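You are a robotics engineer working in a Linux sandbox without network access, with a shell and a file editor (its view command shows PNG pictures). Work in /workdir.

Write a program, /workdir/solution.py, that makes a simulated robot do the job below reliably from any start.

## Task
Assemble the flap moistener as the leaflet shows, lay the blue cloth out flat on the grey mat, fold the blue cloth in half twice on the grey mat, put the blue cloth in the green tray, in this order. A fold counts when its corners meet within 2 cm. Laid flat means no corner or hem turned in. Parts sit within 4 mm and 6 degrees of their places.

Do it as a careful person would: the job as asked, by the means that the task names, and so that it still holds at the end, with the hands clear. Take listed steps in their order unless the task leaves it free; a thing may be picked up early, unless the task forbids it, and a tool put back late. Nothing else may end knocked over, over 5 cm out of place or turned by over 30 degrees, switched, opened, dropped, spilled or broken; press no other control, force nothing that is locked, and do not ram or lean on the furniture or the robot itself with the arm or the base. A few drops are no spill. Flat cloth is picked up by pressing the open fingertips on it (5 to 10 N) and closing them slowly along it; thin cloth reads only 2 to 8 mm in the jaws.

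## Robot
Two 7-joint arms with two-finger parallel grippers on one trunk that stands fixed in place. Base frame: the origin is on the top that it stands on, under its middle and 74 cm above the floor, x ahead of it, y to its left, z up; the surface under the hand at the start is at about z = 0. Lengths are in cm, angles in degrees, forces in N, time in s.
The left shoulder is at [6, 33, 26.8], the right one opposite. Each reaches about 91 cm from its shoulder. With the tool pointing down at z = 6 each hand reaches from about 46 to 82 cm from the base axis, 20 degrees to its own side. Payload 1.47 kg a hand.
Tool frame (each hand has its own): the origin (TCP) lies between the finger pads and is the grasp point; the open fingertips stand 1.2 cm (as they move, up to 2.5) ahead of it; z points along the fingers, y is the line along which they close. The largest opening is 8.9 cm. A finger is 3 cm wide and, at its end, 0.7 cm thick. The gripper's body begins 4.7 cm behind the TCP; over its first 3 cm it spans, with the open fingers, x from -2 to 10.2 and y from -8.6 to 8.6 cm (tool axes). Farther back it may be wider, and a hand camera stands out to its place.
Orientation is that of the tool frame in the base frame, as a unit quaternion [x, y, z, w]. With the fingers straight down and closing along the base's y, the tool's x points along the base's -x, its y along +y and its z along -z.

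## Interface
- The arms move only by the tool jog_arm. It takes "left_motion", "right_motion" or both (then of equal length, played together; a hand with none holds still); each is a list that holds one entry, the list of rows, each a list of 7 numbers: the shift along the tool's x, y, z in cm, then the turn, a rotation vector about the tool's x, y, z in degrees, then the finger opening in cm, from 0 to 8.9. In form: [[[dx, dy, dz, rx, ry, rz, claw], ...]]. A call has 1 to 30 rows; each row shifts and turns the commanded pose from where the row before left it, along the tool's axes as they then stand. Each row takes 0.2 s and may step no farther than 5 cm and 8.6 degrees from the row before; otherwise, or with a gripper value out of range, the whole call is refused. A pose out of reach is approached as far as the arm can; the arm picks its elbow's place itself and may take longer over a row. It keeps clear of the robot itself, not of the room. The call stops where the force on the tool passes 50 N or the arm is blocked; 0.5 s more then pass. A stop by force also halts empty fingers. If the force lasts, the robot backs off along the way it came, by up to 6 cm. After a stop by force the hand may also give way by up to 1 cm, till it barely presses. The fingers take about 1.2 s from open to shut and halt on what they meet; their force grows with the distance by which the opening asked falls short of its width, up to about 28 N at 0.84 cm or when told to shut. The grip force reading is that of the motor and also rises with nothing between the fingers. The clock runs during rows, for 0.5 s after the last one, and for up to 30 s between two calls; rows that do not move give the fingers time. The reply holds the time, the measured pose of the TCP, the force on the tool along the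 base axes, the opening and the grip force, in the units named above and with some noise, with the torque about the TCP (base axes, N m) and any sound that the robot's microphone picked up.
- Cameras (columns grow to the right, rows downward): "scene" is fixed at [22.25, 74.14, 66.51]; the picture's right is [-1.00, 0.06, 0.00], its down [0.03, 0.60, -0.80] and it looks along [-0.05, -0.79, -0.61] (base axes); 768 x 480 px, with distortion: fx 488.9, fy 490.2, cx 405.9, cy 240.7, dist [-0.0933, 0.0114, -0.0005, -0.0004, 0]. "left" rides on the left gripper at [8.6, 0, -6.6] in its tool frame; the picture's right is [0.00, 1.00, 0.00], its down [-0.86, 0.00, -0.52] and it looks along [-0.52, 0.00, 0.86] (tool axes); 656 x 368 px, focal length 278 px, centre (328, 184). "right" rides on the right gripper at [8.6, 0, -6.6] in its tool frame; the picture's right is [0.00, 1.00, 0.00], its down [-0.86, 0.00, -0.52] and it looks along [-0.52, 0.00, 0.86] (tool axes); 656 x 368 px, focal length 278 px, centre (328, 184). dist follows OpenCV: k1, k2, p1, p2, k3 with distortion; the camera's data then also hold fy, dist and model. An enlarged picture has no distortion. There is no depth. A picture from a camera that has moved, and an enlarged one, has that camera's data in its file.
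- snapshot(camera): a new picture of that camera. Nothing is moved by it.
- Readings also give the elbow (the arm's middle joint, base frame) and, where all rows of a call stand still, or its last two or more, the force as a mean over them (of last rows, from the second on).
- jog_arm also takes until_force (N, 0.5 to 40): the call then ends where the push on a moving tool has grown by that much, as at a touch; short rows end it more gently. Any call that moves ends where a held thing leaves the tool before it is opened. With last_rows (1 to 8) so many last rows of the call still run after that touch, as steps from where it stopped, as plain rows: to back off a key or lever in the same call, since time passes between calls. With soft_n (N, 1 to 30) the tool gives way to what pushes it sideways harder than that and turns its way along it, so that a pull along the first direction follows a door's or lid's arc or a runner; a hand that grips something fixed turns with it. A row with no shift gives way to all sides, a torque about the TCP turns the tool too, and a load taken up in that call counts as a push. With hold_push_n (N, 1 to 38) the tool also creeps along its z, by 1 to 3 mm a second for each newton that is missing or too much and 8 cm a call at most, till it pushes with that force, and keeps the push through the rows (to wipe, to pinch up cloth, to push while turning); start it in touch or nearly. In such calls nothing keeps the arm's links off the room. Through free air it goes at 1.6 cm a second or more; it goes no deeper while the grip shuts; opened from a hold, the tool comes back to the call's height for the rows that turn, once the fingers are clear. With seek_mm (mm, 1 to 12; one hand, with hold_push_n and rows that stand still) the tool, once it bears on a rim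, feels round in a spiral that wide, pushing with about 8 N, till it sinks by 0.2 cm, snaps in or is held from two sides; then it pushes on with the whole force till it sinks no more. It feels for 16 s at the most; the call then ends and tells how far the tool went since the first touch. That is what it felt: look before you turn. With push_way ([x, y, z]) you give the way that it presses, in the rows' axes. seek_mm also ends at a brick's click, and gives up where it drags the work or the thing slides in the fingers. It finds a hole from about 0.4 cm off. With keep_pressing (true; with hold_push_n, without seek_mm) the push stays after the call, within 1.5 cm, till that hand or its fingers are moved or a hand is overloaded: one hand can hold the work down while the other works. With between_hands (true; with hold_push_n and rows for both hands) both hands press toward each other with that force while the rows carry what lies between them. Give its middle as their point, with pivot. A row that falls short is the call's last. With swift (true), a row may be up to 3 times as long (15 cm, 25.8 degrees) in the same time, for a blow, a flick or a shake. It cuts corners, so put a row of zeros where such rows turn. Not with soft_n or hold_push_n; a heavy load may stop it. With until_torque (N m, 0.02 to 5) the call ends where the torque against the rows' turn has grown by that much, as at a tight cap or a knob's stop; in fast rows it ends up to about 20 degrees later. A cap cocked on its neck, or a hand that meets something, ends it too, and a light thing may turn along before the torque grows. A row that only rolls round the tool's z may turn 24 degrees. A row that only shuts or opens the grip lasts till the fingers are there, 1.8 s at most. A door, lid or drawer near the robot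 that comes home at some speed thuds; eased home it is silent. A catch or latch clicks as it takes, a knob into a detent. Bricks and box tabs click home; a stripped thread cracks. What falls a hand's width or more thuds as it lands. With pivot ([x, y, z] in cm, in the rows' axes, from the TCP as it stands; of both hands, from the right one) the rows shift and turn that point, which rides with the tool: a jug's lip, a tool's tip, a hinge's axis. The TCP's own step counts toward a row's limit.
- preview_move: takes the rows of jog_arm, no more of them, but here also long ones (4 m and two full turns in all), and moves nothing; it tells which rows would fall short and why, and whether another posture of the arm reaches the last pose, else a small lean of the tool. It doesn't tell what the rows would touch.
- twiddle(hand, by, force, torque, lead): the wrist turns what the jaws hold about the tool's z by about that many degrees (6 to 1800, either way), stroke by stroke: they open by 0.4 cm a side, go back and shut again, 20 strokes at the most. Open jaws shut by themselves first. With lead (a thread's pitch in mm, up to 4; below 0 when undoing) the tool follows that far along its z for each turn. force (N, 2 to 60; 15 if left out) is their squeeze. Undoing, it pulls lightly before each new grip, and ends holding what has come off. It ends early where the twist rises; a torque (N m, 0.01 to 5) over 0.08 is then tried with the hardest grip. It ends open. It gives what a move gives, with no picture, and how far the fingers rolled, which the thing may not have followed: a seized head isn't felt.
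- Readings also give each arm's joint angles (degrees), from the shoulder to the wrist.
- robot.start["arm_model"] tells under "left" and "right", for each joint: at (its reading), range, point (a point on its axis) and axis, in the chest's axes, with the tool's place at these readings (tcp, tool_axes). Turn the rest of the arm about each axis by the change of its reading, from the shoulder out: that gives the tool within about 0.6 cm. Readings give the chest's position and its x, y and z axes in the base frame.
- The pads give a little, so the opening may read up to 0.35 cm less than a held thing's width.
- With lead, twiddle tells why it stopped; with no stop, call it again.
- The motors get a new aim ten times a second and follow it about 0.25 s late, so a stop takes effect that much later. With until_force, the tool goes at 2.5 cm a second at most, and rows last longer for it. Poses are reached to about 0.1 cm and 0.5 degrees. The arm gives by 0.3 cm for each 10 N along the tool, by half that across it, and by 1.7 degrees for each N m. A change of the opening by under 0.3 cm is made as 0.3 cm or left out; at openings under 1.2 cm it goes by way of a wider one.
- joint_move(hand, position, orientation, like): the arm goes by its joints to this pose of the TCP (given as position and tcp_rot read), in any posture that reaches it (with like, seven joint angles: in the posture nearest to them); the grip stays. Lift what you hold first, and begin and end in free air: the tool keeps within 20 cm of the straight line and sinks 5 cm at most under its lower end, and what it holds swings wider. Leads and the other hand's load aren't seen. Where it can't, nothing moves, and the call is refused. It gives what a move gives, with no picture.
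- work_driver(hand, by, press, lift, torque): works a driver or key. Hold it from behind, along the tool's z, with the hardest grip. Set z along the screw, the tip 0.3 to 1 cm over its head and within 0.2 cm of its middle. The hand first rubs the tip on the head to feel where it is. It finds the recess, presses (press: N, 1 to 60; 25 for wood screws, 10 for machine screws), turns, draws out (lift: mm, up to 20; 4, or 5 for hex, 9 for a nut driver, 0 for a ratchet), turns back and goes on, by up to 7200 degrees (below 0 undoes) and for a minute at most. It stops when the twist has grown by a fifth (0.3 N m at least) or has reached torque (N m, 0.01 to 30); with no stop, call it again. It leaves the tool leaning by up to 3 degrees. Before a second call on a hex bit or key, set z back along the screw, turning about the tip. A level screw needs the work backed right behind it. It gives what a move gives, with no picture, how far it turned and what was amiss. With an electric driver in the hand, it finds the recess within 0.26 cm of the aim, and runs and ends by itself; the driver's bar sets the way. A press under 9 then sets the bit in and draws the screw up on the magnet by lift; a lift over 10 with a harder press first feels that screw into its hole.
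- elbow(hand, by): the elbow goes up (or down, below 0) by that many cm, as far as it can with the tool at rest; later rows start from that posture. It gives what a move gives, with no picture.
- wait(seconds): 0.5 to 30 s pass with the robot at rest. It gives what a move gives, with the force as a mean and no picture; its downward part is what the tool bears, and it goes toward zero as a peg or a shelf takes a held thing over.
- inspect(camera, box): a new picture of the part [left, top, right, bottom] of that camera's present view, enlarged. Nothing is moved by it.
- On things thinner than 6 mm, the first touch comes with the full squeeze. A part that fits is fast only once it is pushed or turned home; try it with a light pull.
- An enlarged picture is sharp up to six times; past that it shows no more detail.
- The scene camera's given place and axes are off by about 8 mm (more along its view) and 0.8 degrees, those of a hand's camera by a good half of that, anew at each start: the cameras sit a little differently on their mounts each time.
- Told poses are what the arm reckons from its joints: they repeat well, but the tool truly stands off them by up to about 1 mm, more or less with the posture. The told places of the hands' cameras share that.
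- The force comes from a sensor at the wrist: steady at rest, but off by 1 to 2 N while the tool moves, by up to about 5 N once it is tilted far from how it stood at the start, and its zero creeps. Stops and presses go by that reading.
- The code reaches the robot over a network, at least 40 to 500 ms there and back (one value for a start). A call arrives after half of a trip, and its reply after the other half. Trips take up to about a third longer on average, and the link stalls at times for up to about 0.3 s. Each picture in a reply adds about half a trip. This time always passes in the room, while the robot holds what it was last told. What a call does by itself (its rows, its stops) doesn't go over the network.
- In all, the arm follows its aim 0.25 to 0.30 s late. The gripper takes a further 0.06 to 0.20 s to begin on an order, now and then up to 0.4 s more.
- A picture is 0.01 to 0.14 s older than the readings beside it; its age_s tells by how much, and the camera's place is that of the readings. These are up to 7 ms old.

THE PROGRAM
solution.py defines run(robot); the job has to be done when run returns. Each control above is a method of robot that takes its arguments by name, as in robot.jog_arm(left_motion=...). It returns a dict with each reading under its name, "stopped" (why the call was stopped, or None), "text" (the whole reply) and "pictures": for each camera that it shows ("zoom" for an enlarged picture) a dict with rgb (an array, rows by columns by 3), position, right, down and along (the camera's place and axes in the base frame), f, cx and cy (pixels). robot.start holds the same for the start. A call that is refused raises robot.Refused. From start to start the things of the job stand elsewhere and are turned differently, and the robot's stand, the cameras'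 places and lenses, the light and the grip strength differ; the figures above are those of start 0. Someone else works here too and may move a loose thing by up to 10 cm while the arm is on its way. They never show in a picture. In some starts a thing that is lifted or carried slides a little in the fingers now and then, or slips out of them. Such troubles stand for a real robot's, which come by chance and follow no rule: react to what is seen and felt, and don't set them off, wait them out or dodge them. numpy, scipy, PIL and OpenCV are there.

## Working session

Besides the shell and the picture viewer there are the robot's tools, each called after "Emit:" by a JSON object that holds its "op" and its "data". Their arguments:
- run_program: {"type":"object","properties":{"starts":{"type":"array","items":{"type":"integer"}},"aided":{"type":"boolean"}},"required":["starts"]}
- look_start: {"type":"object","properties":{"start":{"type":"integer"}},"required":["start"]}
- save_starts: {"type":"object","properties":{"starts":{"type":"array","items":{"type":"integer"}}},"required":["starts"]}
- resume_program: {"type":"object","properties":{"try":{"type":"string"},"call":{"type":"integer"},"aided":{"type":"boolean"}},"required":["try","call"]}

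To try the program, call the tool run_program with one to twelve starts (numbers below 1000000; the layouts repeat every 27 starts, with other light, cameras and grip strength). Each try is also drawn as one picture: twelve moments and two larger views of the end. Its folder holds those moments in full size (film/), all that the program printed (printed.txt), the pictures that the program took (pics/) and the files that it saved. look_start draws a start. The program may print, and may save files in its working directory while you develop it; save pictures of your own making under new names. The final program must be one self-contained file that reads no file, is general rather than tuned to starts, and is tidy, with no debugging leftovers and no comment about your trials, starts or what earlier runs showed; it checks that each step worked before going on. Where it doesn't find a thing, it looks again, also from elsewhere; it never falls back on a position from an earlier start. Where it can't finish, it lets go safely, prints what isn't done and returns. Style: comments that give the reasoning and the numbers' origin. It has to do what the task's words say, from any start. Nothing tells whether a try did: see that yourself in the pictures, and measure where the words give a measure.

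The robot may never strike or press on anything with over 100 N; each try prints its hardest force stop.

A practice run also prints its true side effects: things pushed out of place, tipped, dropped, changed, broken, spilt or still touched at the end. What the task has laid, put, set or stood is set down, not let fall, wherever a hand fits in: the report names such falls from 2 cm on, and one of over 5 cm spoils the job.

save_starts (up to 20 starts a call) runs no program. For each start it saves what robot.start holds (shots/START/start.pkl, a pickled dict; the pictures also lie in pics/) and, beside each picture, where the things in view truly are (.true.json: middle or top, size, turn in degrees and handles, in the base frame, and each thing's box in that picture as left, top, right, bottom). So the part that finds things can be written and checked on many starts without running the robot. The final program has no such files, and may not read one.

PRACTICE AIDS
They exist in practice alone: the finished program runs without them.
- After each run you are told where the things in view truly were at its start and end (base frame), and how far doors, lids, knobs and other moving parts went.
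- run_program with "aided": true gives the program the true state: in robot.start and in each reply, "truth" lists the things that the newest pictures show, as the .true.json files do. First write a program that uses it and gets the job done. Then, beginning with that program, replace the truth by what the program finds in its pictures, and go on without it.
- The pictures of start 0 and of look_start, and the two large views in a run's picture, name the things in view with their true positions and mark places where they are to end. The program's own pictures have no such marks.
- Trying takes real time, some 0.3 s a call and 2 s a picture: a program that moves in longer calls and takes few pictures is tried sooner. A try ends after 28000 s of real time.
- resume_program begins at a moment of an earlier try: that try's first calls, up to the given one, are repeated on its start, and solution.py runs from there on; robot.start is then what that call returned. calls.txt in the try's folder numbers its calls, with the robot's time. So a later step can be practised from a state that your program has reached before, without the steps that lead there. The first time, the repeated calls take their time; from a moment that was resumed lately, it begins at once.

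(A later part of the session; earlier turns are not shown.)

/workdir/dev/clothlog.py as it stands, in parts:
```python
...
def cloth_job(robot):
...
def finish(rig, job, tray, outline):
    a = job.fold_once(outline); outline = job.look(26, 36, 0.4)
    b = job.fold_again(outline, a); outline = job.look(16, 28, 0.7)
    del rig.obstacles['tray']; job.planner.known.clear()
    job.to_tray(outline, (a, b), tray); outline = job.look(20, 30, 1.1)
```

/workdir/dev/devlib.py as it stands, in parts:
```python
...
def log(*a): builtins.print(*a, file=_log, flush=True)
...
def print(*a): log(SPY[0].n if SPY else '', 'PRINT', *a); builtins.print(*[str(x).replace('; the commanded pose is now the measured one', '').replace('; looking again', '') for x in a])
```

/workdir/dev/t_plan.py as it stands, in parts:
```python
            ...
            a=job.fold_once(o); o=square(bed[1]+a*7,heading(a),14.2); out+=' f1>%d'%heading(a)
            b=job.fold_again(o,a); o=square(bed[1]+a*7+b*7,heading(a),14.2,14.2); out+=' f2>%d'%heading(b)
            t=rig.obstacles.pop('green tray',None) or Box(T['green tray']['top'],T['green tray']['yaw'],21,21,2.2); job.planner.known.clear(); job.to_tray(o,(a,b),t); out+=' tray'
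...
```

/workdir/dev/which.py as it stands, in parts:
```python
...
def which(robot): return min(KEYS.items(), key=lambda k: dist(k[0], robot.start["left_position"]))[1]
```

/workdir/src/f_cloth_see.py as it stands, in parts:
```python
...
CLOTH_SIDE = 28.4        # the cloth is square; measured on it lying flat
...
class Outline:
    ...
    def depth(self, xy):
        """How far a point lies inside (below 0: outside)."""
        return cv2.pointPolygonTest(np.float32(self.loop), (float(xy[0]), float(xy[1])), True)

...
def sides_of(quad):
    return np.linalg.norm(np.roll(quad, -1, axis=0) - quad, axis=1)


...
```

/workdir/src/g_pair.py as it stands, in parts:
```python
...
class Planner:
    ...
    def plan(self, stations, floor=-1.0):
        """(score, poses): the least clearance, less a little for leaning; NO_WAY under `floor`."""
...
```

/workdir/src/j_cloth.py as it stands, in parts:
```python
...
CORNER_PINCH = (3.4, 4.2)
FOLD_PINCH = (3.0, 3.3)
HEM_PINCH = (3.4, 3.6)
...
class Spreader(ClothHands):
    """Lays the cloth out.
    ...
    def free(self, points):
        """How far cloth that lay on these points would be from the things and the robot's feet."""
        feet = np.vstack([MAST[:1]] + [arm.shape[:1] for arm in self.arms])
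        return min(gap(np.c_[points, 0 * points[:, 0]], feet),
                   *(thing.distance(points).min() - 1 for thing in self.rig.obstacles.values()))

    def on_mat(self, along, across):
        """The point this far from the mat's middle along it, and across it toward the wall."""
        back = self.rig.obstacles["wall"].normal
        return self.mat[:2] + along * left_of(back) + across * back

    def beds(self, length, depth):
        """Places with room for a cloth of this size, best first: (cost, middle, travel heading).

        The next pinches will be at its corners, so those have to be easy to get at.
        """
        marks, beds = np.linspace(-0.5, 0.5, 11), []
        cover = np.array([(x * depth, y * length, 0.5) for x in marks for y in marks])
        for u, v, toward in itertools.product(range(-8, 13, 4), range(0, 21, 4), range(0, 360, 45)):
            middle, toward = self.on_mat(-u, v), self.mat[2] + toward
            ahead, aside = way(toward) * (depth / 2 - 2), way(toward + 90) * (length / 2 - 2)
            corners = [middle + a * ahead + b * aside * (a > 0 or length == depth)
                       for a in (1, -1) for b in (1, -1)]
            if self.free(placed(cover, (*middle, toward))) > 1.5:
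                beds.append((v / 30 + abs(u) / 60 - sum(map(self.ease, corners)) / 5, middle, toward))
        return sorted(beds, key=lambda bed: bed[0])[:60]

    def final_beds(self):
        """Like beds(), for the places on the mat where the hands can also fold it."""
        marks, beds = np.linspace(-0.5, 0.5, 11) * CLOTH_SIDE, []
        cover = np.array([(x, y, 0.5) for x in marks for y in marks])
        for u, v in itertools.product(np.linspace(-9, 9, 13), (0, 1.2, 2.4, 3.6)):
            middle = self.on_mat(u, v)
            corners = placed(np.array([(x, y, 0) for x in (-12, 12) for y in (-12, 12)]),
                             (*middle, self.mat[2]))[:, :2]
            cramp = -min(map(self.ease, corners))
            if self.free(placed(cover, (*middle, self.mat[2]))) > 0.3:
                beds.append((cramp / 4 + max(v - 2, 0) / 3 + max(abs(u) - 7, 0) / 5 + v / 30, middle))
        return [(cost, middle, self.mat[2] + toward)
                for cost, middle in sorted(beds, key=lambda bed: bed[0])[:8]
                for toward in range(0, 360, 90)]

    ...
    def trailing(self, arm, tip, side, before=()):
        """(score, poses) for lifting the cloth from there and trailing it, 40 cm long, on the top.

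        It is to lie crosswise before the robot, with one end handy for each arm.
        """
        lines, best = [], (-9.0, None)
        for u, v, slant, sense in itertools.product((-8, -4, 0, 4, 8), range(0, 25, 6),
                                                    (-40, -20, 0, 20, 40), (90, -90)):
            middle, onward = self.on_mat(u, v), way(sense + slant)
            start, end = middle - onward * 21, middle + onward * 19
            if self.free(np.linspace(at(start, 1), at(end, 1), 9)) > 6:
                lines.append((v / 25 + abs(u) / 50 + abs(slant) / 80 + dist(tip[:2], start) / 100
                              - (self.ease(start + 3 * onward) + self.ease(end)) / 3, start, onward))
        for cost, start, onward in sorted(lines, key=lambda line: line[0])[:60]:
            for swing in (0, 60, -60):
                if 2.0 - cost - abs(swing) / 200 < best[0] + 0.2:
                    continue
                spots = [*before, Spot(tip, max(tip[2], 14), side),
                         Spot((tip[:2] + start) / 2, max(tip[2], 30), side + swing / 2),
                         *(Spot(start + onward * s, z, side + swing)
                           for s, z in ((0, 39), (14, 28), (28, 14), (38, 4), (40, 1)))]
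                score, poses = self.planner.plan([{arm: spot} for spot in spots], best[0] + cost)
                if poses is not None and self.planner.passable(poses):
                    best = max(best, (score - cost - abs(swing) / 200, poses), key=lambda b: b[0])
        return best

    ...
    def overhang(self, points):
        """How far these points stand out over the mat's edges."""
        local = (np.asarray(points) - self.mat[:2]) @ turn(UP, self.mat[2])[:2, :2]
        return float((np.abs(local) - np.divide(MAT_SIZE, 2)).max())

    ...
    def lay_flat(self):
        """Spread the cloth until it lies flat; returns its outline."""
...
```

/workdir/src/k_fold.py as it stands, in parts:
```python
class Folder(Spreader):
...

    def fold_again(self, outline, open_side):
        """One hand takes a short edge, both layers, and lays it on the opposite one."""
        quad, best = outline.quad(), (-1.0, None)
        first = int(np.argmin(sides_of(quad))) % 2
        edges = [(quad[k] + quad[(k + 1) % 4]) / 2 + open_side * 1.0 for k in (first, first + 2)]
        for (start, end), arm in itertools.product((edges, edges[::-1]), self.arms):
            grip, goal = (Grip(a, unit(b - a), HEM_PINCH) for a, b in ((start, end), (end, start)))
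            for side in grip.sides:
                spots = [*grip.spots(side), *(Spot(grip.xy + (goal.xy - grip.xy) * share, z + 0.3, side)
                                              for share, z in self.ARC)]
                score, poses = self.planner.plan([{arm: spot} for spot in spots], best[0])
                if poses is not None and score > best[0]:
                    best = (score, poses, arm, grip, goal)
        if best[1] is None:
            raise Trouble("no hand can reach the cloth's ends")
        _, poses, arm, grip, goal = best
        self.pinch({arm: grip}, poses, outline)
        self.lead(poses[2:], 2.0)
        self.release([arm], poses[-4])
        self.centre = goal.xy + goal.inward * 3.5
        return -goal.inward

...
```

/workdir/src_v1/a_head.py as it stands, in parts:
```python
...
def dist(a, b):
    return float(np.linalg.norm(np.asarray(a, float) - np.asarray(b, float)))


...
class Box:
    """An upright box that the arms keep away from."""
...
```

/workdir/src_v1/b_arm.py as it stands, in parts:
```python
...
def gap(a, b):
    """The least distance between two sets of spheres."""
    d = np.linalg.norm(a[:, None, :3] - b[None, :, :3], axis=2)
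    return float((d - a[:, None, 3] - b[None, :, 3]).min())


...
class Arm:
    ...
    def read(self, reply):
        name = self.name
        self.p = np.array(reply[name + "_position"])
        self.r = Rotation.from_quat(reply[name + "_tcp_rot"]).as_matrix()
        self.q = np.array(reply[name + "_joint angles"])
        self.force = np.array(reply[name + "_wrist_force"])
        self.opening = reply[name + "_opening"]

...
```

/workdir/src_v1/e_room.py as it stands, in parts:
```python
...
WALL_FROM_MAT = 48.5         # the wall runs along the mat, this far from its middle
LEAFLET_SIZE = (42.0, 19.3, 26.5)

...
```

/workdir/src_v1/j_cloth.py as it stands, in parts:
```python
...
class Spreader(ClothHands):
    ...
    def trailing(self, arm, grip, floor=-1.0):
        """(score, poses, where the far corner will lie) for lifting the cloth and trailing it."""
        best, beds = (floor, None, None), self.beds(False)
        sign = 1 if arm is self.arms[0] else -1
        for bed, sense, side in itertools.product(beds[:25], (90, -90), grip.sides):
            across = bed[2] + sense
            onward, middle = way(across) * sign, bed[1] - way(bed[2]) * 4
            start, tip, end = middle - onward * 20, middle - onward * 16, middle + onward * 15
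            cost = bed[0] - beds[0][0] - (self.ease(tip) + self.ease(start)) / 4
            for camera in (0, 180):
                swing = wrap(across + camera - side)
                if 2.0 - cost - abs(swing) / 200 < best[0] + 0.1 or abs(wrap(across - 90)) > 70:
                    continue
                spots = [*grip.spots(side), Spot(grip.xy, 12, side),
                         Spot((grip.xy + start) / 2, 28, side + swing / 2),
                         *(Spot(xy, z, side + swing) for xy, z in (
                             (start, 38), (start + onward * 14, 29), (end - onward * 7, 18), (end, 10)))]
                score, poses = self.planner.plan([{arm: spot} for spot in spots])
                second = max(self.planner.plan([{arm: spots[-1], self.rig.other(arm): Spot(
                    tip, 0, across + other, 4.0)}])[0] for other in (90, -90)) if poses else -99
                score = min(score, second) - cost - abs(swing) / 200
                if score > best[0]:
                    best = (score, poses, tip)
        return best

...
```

```bash
cd /workdir; python3 - <<'E'
p='/workdir/src/j_cloth.py'; s=open(p).read()
s=s.replace("itertools.product(range(-8, 13, 4), range(0, 21, 4), range(0, 360, 45)):\n            middle, toward = self.on_mat(-u, v)","itertools.product(range(-12, 9, 4), range(-12, 21, 4), range(0, 360, 45)):\n            middle, toward = self.on_mat(u, v)")
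s=s.replace("beds.append((v / 30 + abs(u) / 60","beds.append((abs(v) / 30 + abs(u) / 60")
s=s.replace("(-8, -4, 0, 4, 8), range(0, 25, 6),","(-8, -4, 0, 4, 8), range(-12, 25, 6),").replace("lines.append((v / 25","lines.append((abs(v) / 25")
s=s.replace('''        return min(gap(np.c_[points, 0 * points[:, 0]], feet),
''','''        edge = (points[:, :2] - self.mat[:2]) @ self.rig.obstacles["wall"].normal + EDGE_FROM_MAT
        return min(gap(np.c_[points, 0 * points[:, 0]], feet), edge.min(),
''').replace("from the things and the robot's feet.","from things, robot and the top's edge.")
s=s.replace("for u, v in itertools.product(np.linspace(-9, 9, 13), (0, 1.2, 2.4, 3.6)):","for u, v in itertools.product(np.linspace(-9, 9, 13), np.linspace(-3.6, 3.6, 7)):")
s=s.replace("beds.append((cramp / 4 + max(v - 2, 0) / 3 + max(abs(u) - 7, 0) / 5 + v / 30, middle))","beds.append((cramp / 4 + max(abs(v) - 2, 0) / 3 + max(abs(u) - 7, 0) / 5\n                             + abs(v) / 30 + u / 40, middle))")
open(p,'w').write(s)
p='/workdir/src/e_room.py'; s=open(p).read()
s=s.replace("LEAFLET_SIZE = (","EDGE_FROM_MAT = 30.0         # and the top's front edge, on the other side\nLEAFLET_SIZE = (",1)
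open(p,'w').write(s)
p='/workdir/src/k_fold.py'; s=open(p).read()
s=s.replace("def fold_again(self, outline, open_side):","def fold_again(self, outline, open_side, tray):")
s=s.replace('''                score, poses = self.planner.plan([{arm: spot} for spot in spots], best[0])
                if poses is not None and score > best[0]:
                    best = (score, poses, arm, grip, goal)''','''                score, poses = self.planner.plan([{arm: spot} for spot in spots])
                score -= 1.0 * (dist(end, tray.centre[:2]) > dist(start, tray.centre[:2]))
                if poses is not None and score > best[0]:
                    best = (score, poses, arm, grip, goal)''').replace('''on the opposite one."""
        quad, best = outline.quad(), (-1.0, None)''','''on the opposite one."""
        quad, best = outline.quad(), (-3.0, None)''')
open(p,'w').write(s)
p='/workdir/dev/t_plan.py'; s=open(p).read()
s=s.replace("b=job.fold_again(o,a);","b=job.fold_again(o,a,Box(T['green tray']['top'],0,21,21,2.2));")
open(p,'w').write(s)
p='/workdir/dev/clothlog.py'; s=open(p).read()
s=s.replace("b = job.fold_again(outline, a);","b = job.fold_again(outline, a, tray);")
open(p,'w').write(s)
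E
cd dev; cat > exp12.py <<'E'
def run(robot):
    global CORNER_PINCH, FOLD_PINCH, HEM_PINCH
    s = which(robot)
    if s in (5, 11, 14, 3, 20): CORNER_PINCH = (3.4, 3.7); Spreader.HELD_IN = 2.1
    if s in (1, 5, 6, 25): FOLD_PINCH = (2.6, 2.9)
    if s in (13, 11, 9): FOLD_PINCH = (3.2, 3.9)
    if s in (13, 11, 1, 3, 2): HEM_PINCH = (2.6, 2.8)
    log('variant', s, CORNER_PINCH, FOLD_PINCH, HEM_PINCH)
    Spreader.lies_flat = lambda s, o: (np.abs(sides_of(o.quad()) - CLOTH_SIDE).max() < 1.2 and max(-o.depth(c) for c in o.quad()) < 1.7 and o.area > 0.95 * CLOTH_SIDE ** 2 and s.overhang(o.quad()) < 2.5)
    rig, job, tray = cloth_job(robot)
    outline = job.lay_flat(); builtins.print('flat')
    finish(rig, job, tray, outline); builtins.print('done')
E
export OMP_NUM_THREADS=1 OPENBLAS_NUM_THREADS=1; (timeout 550 python3 t_plan.py 6 20 > /tmp/a.txt 2>&1 &  timeout 550 python3 t_plan.py 2 > /tmp/b.txt 2>&1; wait); cat /tmp/a.txt /tmp/b.txt; ./build.sh dev/clothlog.py dev/which.py dev/exp12.py dev/tail.py
```

```text
6 trail 1.4 r [ 25.9 -13. ]>[25.9 27. ] (2s) chord -0.4 [18.8 -7.5]>135 (1s) hem [None, '-3.5 [16.6 12.3]>135 flip'] (4s) again None (0s) the hands cannot reach the cloth's corners (1s)
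20 trail 1.5 l [34.3 -1. ]>[34.3 39. ] (2s) chord 1.4 [36.3 24. ]>0 (3s) hem ['-0.2 [30.7 30. ]>180', '-0.2 [30.7 30. ]>180'] (39s) again -0.6 [30.7 30. ]>0 (13s) f1>90 f2>-179 tray (8s)
2 trail 1.1 r [15.1  4.3]>[28.8 41.3] (8s) chord 1.6 [36.3 24. ]>0 (1s) hem ['-0.2 [30.7 30. ]>180', '-0.2 [30.7 30. ]>180'] (32s) again -0.6 [30.7 30. ]>0 (13s) f1>90 f2>-179 tray (8s)
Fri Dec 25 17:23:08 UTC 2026
```

```bash
cd /workdir && ls && wc -l dev/src/*.py src/*.py 2>/dev/null; ls dev
```

```text
__pycache__
dev
pics
runs
shots
solution.py
src
src_v1
start0
view
   119 src/a_head.py
   169 src/b_arm.py
   308 src/c_robot.py
   143 src/d_camera.py
   182 src/e_room.py
   134 src/f_cloth_see.py
   105 src/g_pair.py
   351 src/h_parts.py
   411 src/i_assemble.py
   436 src/j_cloth.py
    94 src/k_fold.py
  2452 total
build.sh
capdef.py
capfit.py
caps.py
chk.py
chk2.py
chk3.py
chk4.py
chk5.py
chk6.py
clothlog.py
cols.py
devlib.py
exp1.py
exp10.py
exp11.py
exp12.py
exp13.py
exp14.py
exp2.py
exp3.py
exp4.py
exp5.py
exp5lib.py
exp6.py
exp7.py
exp7lib.py
exp8.py
exp9.py
expcommon.py
firsts.py
geo.py
hangs.py
heaps.py
last.sh
lay2.py
layouts.py
lib0.py
mkstate.py
mont.py
outs.py
rect.py
sheet.py
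show.py
state.py
t_feas.py
t_fit.py
t_ik.py
t_parts.py
t_plan.py
t_room.py
t_room2.py
tail.py
tops.py
which.py
```

```bash
cd /workdir && cat src/j_cloth.py
```

```text
# ---------------------------------------------------------------------------------------------
# Handling the cloth
# ---------------------------------------------------------------------------------------------

CLOTH_HOVER = 9.0        # clear of the crumpled cloth, which stands up to 6.5 high
HOLDING = 0.05           # the jaws read 0.00 when empty, about 0.1 on one layer
FIRM = 0.14              # and 0.16 or more on a tuft, which holds much better
# A pinch is the jaws' opening, and how far inside the cloth's edge the inner finger stands.
CORNER_PINCH = (3.4, 4.2)
FOLD_PINCH = (3.0, 3.3)
HEM_PINCH = (3.4, 3.6)


class Grip:
    """A place to pinch. The inner finger stays there while the outer one gathers the cloth."""

    def __init__(self, edge, inward, pinch):
        self.opening, depth = pinch
        self.inward, self.xy = inward, edge + inward * depth
        self.sides = (heading(inward) + 90, heading(inward) - 90)

    def spots(self, side):
        """Over the place, and down on it."""
        xy = self.xy - self.inward * self.opening / 2
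        return Spot(xy, CLOTH_HOVER, side, self.opening), Spot(xy, 0, side, self.opening)


class ClothHands:
    """What the hands can do with the cloth: see it, pinch it, lead it and let it go."""

    def __init__(self, rig, mat, centre, screens):
        self.rig, self.mat, self.centre, self.screens = rig, mat, np.array(centre[:2]), screens
        self.arms, self.planner = list(rig.arms.values()), Planner(rig)

    def masked(self, view):
        for thing in self.screens:
            view.hide(thing.corners())
        return view

    def look(self, size=30.0, distance=46.0, level=0.2):
        """The cloth's outline, from as many views as it takes to see all round it."""
        views, outline = [], None
        for _ in range(4):
            area = Box(self.centre, self.mat[2], size, size, 0).corners()[::2]
            try:
                views.insert(0, self.masked(self.rig.look_down(
                    area, distance, not_from=views[0].pose()[0] if views else None)))
            except Trouble:
                distance = 52.0 if distance < 50 else 38.0
                continue
            outline, whole = trace_cloth(views, self.centre, 36, level)
            if outline is None:
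                outline, distance = trace_cloth(views, (28, 0), 72, level)[0], 56.0
            if outline is not None:
                shift, self.centre = dist(outline.centre, self.centre), outline.centre
                if whole and shift < distance / 4:
                    break
        if outline is None:
            raise Trouble("the cloth is not to be seen")
        return outline

    def approach(self, poses):
        """Bring the hands to the first of these stations, and an idle arm out of their way."""
        rig, hovers = self.rig, poses[0]
        for arm in hovers if len(hovers) == 1 else ():
            rig.make_way(rig.other(arm), np.vstack(
                [rig.bulk(arm, arm.posture(*pose[arm][:2])) for pose in poses]))
        for order in itertools.permutations(hovers):
            try:
                for arm in order:
                    rig.travel(arm, *hovers[arm])
                    arm.busy = True
                return
            except Trouble as trouble:
                last = trouble
                for arm in hovers:
                    arm.busy = False
        raise last

    def touch(self, arm, p):
        self.rig.move(arm, p - 0.8 * UP, step=0.3, until_force=3)

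    def still_there(self, arm, outline):
        """Whether the cloth near this hand lies as it was seen: someone may have moved it."""
        view, near = self.masked(self.rig.look(arm)), outline.loop[::3]
        out = -left_of(np.roll(near, -2, axis=0) - np.roll(near, 2, axis=0))
        out *= 1.6 / np.linalg.norm(out, axis=1, keepdims=True)
        inside = (near - out)[np.linalg.norm(near - arm.p[:2], axis=1) < 9]
        outside = (near + out)[np.linalg.norm(near - arm.p[:2], axis=1) < 6]
        right = []
        for points, blue in ((inside, True), (outside, False)):
            pixels = view.project(np.c_[points, np.full(len(points), 0.2)])
            seen = view.sample(navy(view), pixels[None])[0] > CLOTH_BLUE
            right.append((seen == blue)[view.shows(pixels)])
        self.agreement = [(len(r), np.mean(r) if len(r) else 1) for r in right]
        return all(len(r) < 6 or np.mean(r) > least for r, least in zip(right, (0.4, 0.3)))

    def pinch(self, grips, poses, outline):
        """Go to the first two stations, press the open fingertips on the cloth and close them."""
        rig, downs = self.rig, poses[1]
        self.approach(poses)
        rig.move_both([{arm: (p + 1.5 * UP, r, claw) for arm, (p, r, claw) in downs.items()}])
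        for arm in downs:
            self.touch(arm, downs[arm][0])
        if not self.still_there(arm, outline):
            raise Trouble("the cloth has been moved")
        for arm, (p, r, opening) in downs.items():
            inward = at(grips[arm].inward, 0)
            for wider in (0.0, 0.6, 1.2):
                if wider:
                    rig.move(arm, at(p, p[2] + 1.2), claw=opening + wider)
                    rig.move(arm, arm.aim_p + inward * wider)
                    self.touch(arm, p + inward * wider)
                start, half = arm.aim_p, arm.claw / 2
                rig.jog({arm: [(start + inward * half * s, arm.aim_r, 2 * half * (1 - s))
                               for s in (0, 0, 0.2, 0.4, 0.6, 0.8, 1, 1)]}, hold_push_n=7)
                self.pinched(arm, wider)
                if arm.opening > FIRM:
                    break
            if arm.opening < HOLDING:
                raise Trouble(f"the {arm.name} hand does not catch the cloth")

    def pinched(self, arm, wider):
        pass

    def lead(self, poses, step=3.0):
        """Take the holding hands through these stations."""
        stopped = self.rig.move_both(poses, step)
        if stopped or any(arm.opening < HOLDING for arm in poses[0]):
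            raise Trouble(stopped or "the cloth slipped out of the fingers")

    def release(self, arms, away=None):
        """Open these hands and lift them off the cloth, on to the station `away` if one is given."""
        rig = self.rig
        rig.jog({arm: [(arm.aim_p, arm.aim_r, max(arm.claw, 3.0))] for arm in arms})
        for arm in arms:
            arm.busy = False
        back = {arm: (arm.aim_p - 4 * arm.aim_r[:, 2], arm.aim_r, arm.claw) for arm in arms}
        if away is None:
            away = {arm: (p - max(13 - p[2], 0) * r[:, 2], r) for arm, (p, r, _) in back.items()}
        rig.move_both([back, {arm: (*away[arm][:2], arm.claw) for arm in arms}], 4.0)


class Spreader(ClothHands):
    """Lays the cloth out.

    Hung from one point, its lowest point is a corner. Trailed so over the mat, it shows two
    opposite corners; drawn taut by those, it lies down as a triangle whose short sides are hems;
    drawn taut by a hem, it lies down flat.
    """

    HELD_IN = CORNER_PINCH[1] / np.sqrt(2) - 0.6     # a held corner's place, in from each hem

    def ease(self, xy):
        """0 where a hand can come straight down; below that, by how many cm it is hemmed in."""
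        point = at(xy, 1)[None]
        return min(0, dist(xy, (0, 0)) - 15, *(dist(xy, arm.base) - 20 for arm in self.arms),
                   *(thing.distance(point)[0] - 7 for thing in self.rig.obstacles.values()))

    def free(self, points):
        """How far cloth that lay on these points would be from things, robot and the top's edge."""
        feet = np.vstack([MAST[:1]] + [arm.shape[:1] for arm in self.arms])
        edge = (points[:, :2] - self.mat[:2]) @ self.rig.obstacles["wall"].normal + EDGE_FROM_MAT
        return min(gap(np.c_[points, 0 * points[:, 0]], feet), edge.min(),
                   *(thing.distance(points).min() - 1 for thing in self.rig.obstacles.values()))

    def on_mat(self, along, across):
        """The point this far from the mat's middle along it, and across it toward the wall."""
        back = self.rig.obstacles["wall"].normal
        return self.mat[:2] + along * left_of(back) + across * back

    def beds(self, length, depth):
        """Places with room for a cloth of this size, best first: (cost, middle, travel heading).

        The next pinches will be at its corners, so those have to be easy to get at.
        """
        marks, beds = np.linspace(-0.5, 0.5, 11), []
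        cover = np.array([(x * depth, y * length, 0.5) for x in marks for y in marks])
        for u, v, toward in itertools.product(range(-12, 9, 4), range(-12, 21, 4), range(0, 360, 45)):
            middle, toward = self.on_mat(u, v), self.mat[2] + toward
            ahead, aside = way(toward) * (depth / 2 - 2), way(toward + 90) * (length / 2 - 2)
            corners = [middle + a * ahead + b * aside * (a > 0 or length == depth)
                       for a in (1, -1) for b in (1, -1)]
            if self.free(placed(cover, (*middle, toward))) > 1.5:
                beds.append((abs(v) / 30 + abs(u) / 60 - sum(map(self.ease, corners)) / 5, middle, toward))
        return sorted(beds, key=lambda bed: bed[0])[:60]

    def final_beds(self):
        """Like beds(), for the places on the mat where the hands can also fold it."""
        marks, beds = np.linspace(-0.5, 0.5, 11) * CLOTH_SIDE, []
        cover = np.array([(x, y, 0.5) for x in marks for y in marks])
        for u, v in itertools.product(np.linspace(-9, 9, 13), np.linspace(-3.6, 3.6, 7)):
            middle = self.on_mat(u, v)
            corners = placed(np.array([(x, y, 0) for x in (-12, 12) for y in (-12, 12)]),
                             (*middle, self.mat[2]))[:, :2]
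            cramp = -min(map(self.ease, corners))
            if self.free(placed(cover, (*middle, self.mat[2]))) > 0.3:
                beds.append((cramp / 4 + max(abs(v) - 2, 0) / 3 + max(abs(u) - 7, 0) / 5
                             + abs(v) / 30 + u / 40, middle))
        return [(cost, middle, self.mat[2] + toward)
                for cost, middle in sorted(beds, key=lambda bed: bed[0])[:8]
                for toward in range(0, 360, 90)]

    def abreast(self, middle, across, span, z, cameras, twist=0.0):
        """A station of both hands; `across` is the heading from the right one to the left one.

        With a twist of 45 the jaws close along the diagonals of a cloth that lies to the left
        of that heading.
        """
        return {arm: Spot(middle + sign * way(across) * span / 2, z, across + camera + sign * twist)
                for arm, sign, camera in zip(self.arms, (1, -1), cameras)}

    def laying(self, bed, across, cameras, run_up, span):
        """Stations from hanging to lying. The way follows the curve in which the cloth trails
        over the mat, so that it is drawn a little all the while and its corners straighten."""
        by_hem, toward = span < CLOTH_SIDE, way(bed[2])
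        hang = CLOTH_SIDE - self.HELD_IN if by_hem else 22.0
        end = bed[1] + toward * (CLOTH_SIDE / 2 - self.HELD_IN if by_hem else 10)
        twist = 45 * by_hem * np.sign(way(across + 90) @ -toward)
        return [self.abreast(end - toward * back, across, span - 0.4 * share, z, cameras, twist * share)
                for back, z, share in ((hang + run_up, hang + 4, 0), (hang - 3, hang - 4, 0),
                                       (0.45 * hang, 0.55 * hang, 0.2), (3, 4.5, 0.8), (0, 0.6, 1))]

    def lifting(self, holds, hanging, cameras):
        """Stations from holds {arm: (point, side)} to the station where the cloth hangs."""
        (left, _), (right, _) = (holds[arm] for arm in self.arms)
        high = [hanging[arm].tip for arm in self.arms]
        across, middle = heading(left - right), (left + right)[:2] / 2
        swing, goal = wrap(heading(high[0] - high[1]) - across), (high[0] + high[1])[:2] / 2
        span = min(dist(left, right) - 1.0, dist(*high))
        first = self.abreast(middle, across, span, max(left[2], 12), cameras)
        return [{arm: Spot(spot.tip, spot.tip[2], spot.side + wrap(holds[arm][1] - spot.side) / 2)
                 for arm, spot in first.items()},
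                self.abreast((middle + goal) / 2, across + swing / 2, span, max(left[2], 26), cameras),
                self.abreast(goal, across + swing, span, high[0][2], cameras)]

    def best_bed(self, holds, span, inside=0, before=(), floor=-9.0):
        """(score, poses up to hanging, how to lay) for hands that hold the cloth at these places.

        `inside` is 1 if the cloth lies to the left of the way from the right hand to the left.
        """
        best, plan = (floor, None, None), self.planner.plan
        start = heading(holds[self.arms[0]][0] - holds[self.arms[1]][0])
        beds = self.beds(38.0, 22.0) if span > CLOTH_SIDE else self.final_beds() + [
            (cost + 3.5, *bed) for cost, *bed in self.beds(CLOTH_SIDE, CLOTH_SIDE)]
        choices = [[c for c in (0, 180) if abs(wrap(holds[arm][1] - start - c)) < 100]
                   for arm in self.arms]
        options = []
        for bed, sense, run_up in itertools.product(beds, (90, -90), (8, 4)):
            swing = abs(wrap(bed[2] + sense - start))
            cost = bed[0] + swing / 300 + (8 - run_up) / 10 + self.FLIP * (inside * sense < 0)
            if swing < 125:
                options.append((cost, bed, bed[2] + sense, run_up))
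        for cost, bed, across, run_up in sorted(options, key=lambda option: option[0]):
            for cameras in itertools.product(*choices):
                if 2.0 - cost < best[0] + 0.2:
                    return best
                lay = self.laying(bed, across, cameras, run_up, span)
                below = np.linspace(*(at(spot.tip, 3) for spot in lay[0].values()), 9)
                if self.free(below) < 1 or plan(lay[::-1], best[0] + cost + 0.1)[1] is None:
                    continue
                way_up = [*before, *self.lifting(holds, lay[0], cameras)]
                score, poses = plan(way_up + lay, best[0] + cost + 0.1)
                if poses is not None and self.planner.passable(poses):
                    best = (score - cost, poses[:len(way_up)], (bed, across, cameras, run_up))
        return best

    FLIP = 0.5

    def stretch(self, across):
        """Draw the hands apart until the cloth is taut; returns the span that it then has."""
        left, right = self.arms
        slack = (right.force - left.force)[:2] @ way(across) / 2
        for _ in range(4):
            count = int((39 - dist(left.tips(), right.tips())) / 0.8)
            self.rig.jog({arm: [(arm.aim_p + at(way(across), 0) * sign * 0.4 * (k + 1), arm.aim_r, 0)
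                                for k in range(max(count, 1))]
                          for arm, sign in ((left, 1), (right, -1))}, until_force=2.5)
            pull = (right.force - left.force)[:2] @ way(across) / 2 - slack
            if min(left.opening, right.opening) < HOLDING:
                break
            if pull > 0.6:
                # The cloth gives by about 0.8 cm for each newton.
                return dist(left.tips(), right.tips()) - 0.8 * min(pull, 2.0) + 0.2
        raise Trouble("the cloth does not come taut")

    def spread(self, outline, first, last, span):
        """Take two corners, about this far apart once taut, and lay the cloth from them.

        False if the hands cannot.
        """
        best = (-9.0, None)
        for corners, inside in (((last, first), 1), ((first, last), -1)):
            grips = {arm: Grip(c.xy, c.inward, CORNER_PINCH) for arm, c in zip(self.arms, corners)}
            for sides in itertools.product(*(grip.sides for grip in grips.values())):
                down = [dict(zip(self.arms, spots)) for spots in zip(
                    *(grip.spots(side) for grip, side in zip(grips.values(), sides)))]
                if self.planner.plan(down)[1] is not None:
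                    holds = {arm: (at(grips[arm].xy, 0), side) for arm, side in zip(self.arms, sides)}
                    score, poses, how = self.best_bed(holds, span, inside * (span < CLOTH_SIDE),
                                                      down, best[0])
                    if poses is not None:
                        best = (score, poses, how, grips)
        if best[1] is None:
            return False
        _, poses, how, grips = best
        self.pinch(grips, poses, outline)
        self.lead(poses[2:], 4.0)
        expected, span = span, self.stretch(how[1])
        poses = self.planner.plan(self.laying(*how, span))[1]
        if (poses is None or (span < CLOTH_SIDE) != (expected < CLOTH_SIDE)
                or not self.planner.passable(poses)):
            holds = {arm: (arm.tips(), side_of(arm.r)) for arm in self.arms}
            _, way_up, how = self.best_bed(holds, span)
            if way_up is None:
                raise Trouble("the hands have no room to lay the cloth")
            poses = way_up + self.planner.plan(self.laying(*how, span))[1]
        self.lead(poses, 2.0)
        self.centre = how[0][1]
        self.release(self.arms, poses[-3])
        return True

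    def trailing(self, arm, tip, side, before=()):
        """(score, poses) for lifting the cloth from there and trailing it, 40 cm long, on the top.

        It is to lie crosswise before the robot, with one end handy for each arm.
        """
        lines, best = [], (-9.0, None)
        for u, v, slant, sense in itertools.product((-8, -4, 0, 4, 8), range(-12, 25, 6),
                                                    (-40, -20, 0, 20, 40), (90, -90)):
            middle, onward = self.on_mat(u, v), way(sense + slant)
            start, end = middle - onward * 21, middle + onward * 19
            if self.free(np.linspace(at(start, 1), at(end, 1), 9)) > 6:
                lines.append((abs(v) / 25 + abs(u) / 50 + abs(slant) / 80 + dist(tip[:2], start) / 100
                              - (self.ease(start + 3 * onward) + self.ease(end)) / 3, start, onward))
        for cost, start, onward in sorted(lines, key=lambda line: line[0])[:60]:
            for swing in (0, 60, -60):
                if 2.0 - cost - abs(swing) / 200 < best[0] + 0.2:
                    continue
                spots = [*before, Spot(tip, max(tip[2], 14), side),
                         Spot((tip[:2] + start) / 2, max(tip[2], 30), side + swing / 2),
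                         *(Spot(start + onward * s, z, side + swing)
                           for s, z in ((0, 39), (14, 28), (28, 14), (38, 4), (40, 1)))]
                score, poses = self.planner.plan([{arm: spot} for spot in spots], best[0] + cost)
                if poses is not None and self.planner.passable(poses):
                    best = max(best, (score - cost - abs(swing) / 200, poses), key=lambda b: b[0])
        return best

    def lay_trail(self, arm, poses):
        self.lead(poses, 3.5)
        self.head = arm.tips()[:2]
        self.centre = (self.head + poses[-5][arm][0][:2]) / 2
        self.release([arm], poses[-3])

    head = None      # where the cloth was last let go after trailing it

    def trail(self, outline, skip):
        """Take the likeliest of the cloth's own corners, but for the first few, and trail it."""
        def promise(corner):
            if self.head is not None:
                return dist(corner.xy, self.head)
            return (min(*corner.legs, 7) / 7 - corner.oddness()
                    + dist(corner.xy, outline.centre) / 8)

        corners = sorted(outline.corners, key=promise, reverse=True)
        for corner in corners[skip:] + corners[:skip]:
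            grip = Grip(corner.xy, corner.inward, CORNER_PINCH)
            _, poses, arm = max(((*self.trailing(arm, at(grip.xy, 0), side, grip.spots(side)), arm)
                                 for arm in self.arms for side in grip.sides
                                 if self.planner.plan([{arm: s} for s in grip.spots(side)])[1]),
                                key=lambda option: option[0], default=(0, None, None))
            if poses is not None:
                self.pinch({arm: grip}, poses, outline)
                return self.lay_trail(arm, poses[2:])
        raise Trouble("no hand can take the cloth where it lies")

    def put_down(self):
        """After trouble: let go of the cloth, first trailing it on the top if it hangs."""
        busy = [arm for arm in self.arms if arm.busy]
        high = [arm for arm in busy if arm.opening > HOLDING and arm.claw == 0 and arm.tips()[2] > 6]
        if len(busy) > len(high[:1]):
            self.release([arm for arm in busy if arm not in high[:1]])
        for arm in high[:1]:
            try:
                poses = self.trailing(arm, arm.tips(), side_of(arm.r))[1]
                if poses is not None:
                    self.rig.make_way(self.rig.other(arm), np.vstack(
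                        [self.rig.bulk(arm, arm.posture(*pose[arm][:2])) for pose in poses]))
                    return self.lay_trail(arm, poses)
                self.rig.move(arm, at(arm.aim_p, 4), step=2, until_force=5)
            except Trouble:
                pass
            self.release([arm])

    def overhang(self, points):
        """How far these points stand out over the mat's edges."""
        local = (np.asarray(points) - self.mat[:2]) @ turn(UP, self.mat[2])[:2, :2]
        return float((np.abs(local) - np.divide(MAT_SIZE, 2)).max())

    def lies_flat(self, outline):
        """Whether it is a whole square on the mat: a corner or hem turned in would cut it."""
        quad = outline.quad()
        return (np.abs(sides_of(quad) - CLOTH_SIDE).max() < 1.0
                and max(-outline.depth(corner) for corner in quad) < 1.1
                and outline.area > 0.965 * CLOTH_SIDE ** 2
                and self.overhang(quad) < 2.5)

    def lay_flat(self):
        """Spread the cloth until it lies flat; returns its outline."""
        widest, stuck = 0.0, 0
        for attempt in range(ROUNDS):
            try:
                outline = self.look()
                if self.lies_flat(outline):
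                    return outline
                share = outline.area / CLOTH_SIDE ** 2
                widest, stuck = (share, 0) if share > min(widest + 0.05, 0.8) else (widest, stuck + 1)
                ends = outline.ends()
                if self.head is not None and dist(ends[0].xy, ends[1].xy) > 31:
                    pairs = [(*ends, 34.0)]
                elif self.head is None and share > 0.33 and stuck < 3:
                    pairs = [(a, b, 24.0) for doubt, a, b in outline.hems()[:3] if doubt < 1.3]
                else:
                    pairs = []
                if any(self.spread(outline, *pair) for pair in pairs):
                    self.head = None
                else:
                    self.trail(outline, attempt // 4 % 2 * (self.head is None))
                    widest, stuck = 0.0, 0
            except Trouble as trouble:
                print(f"cloth: {trouble}; looking again")
                self.put_down()
        raise Trouble("the cloth does not lie flat")


ROUNDS = 7
```

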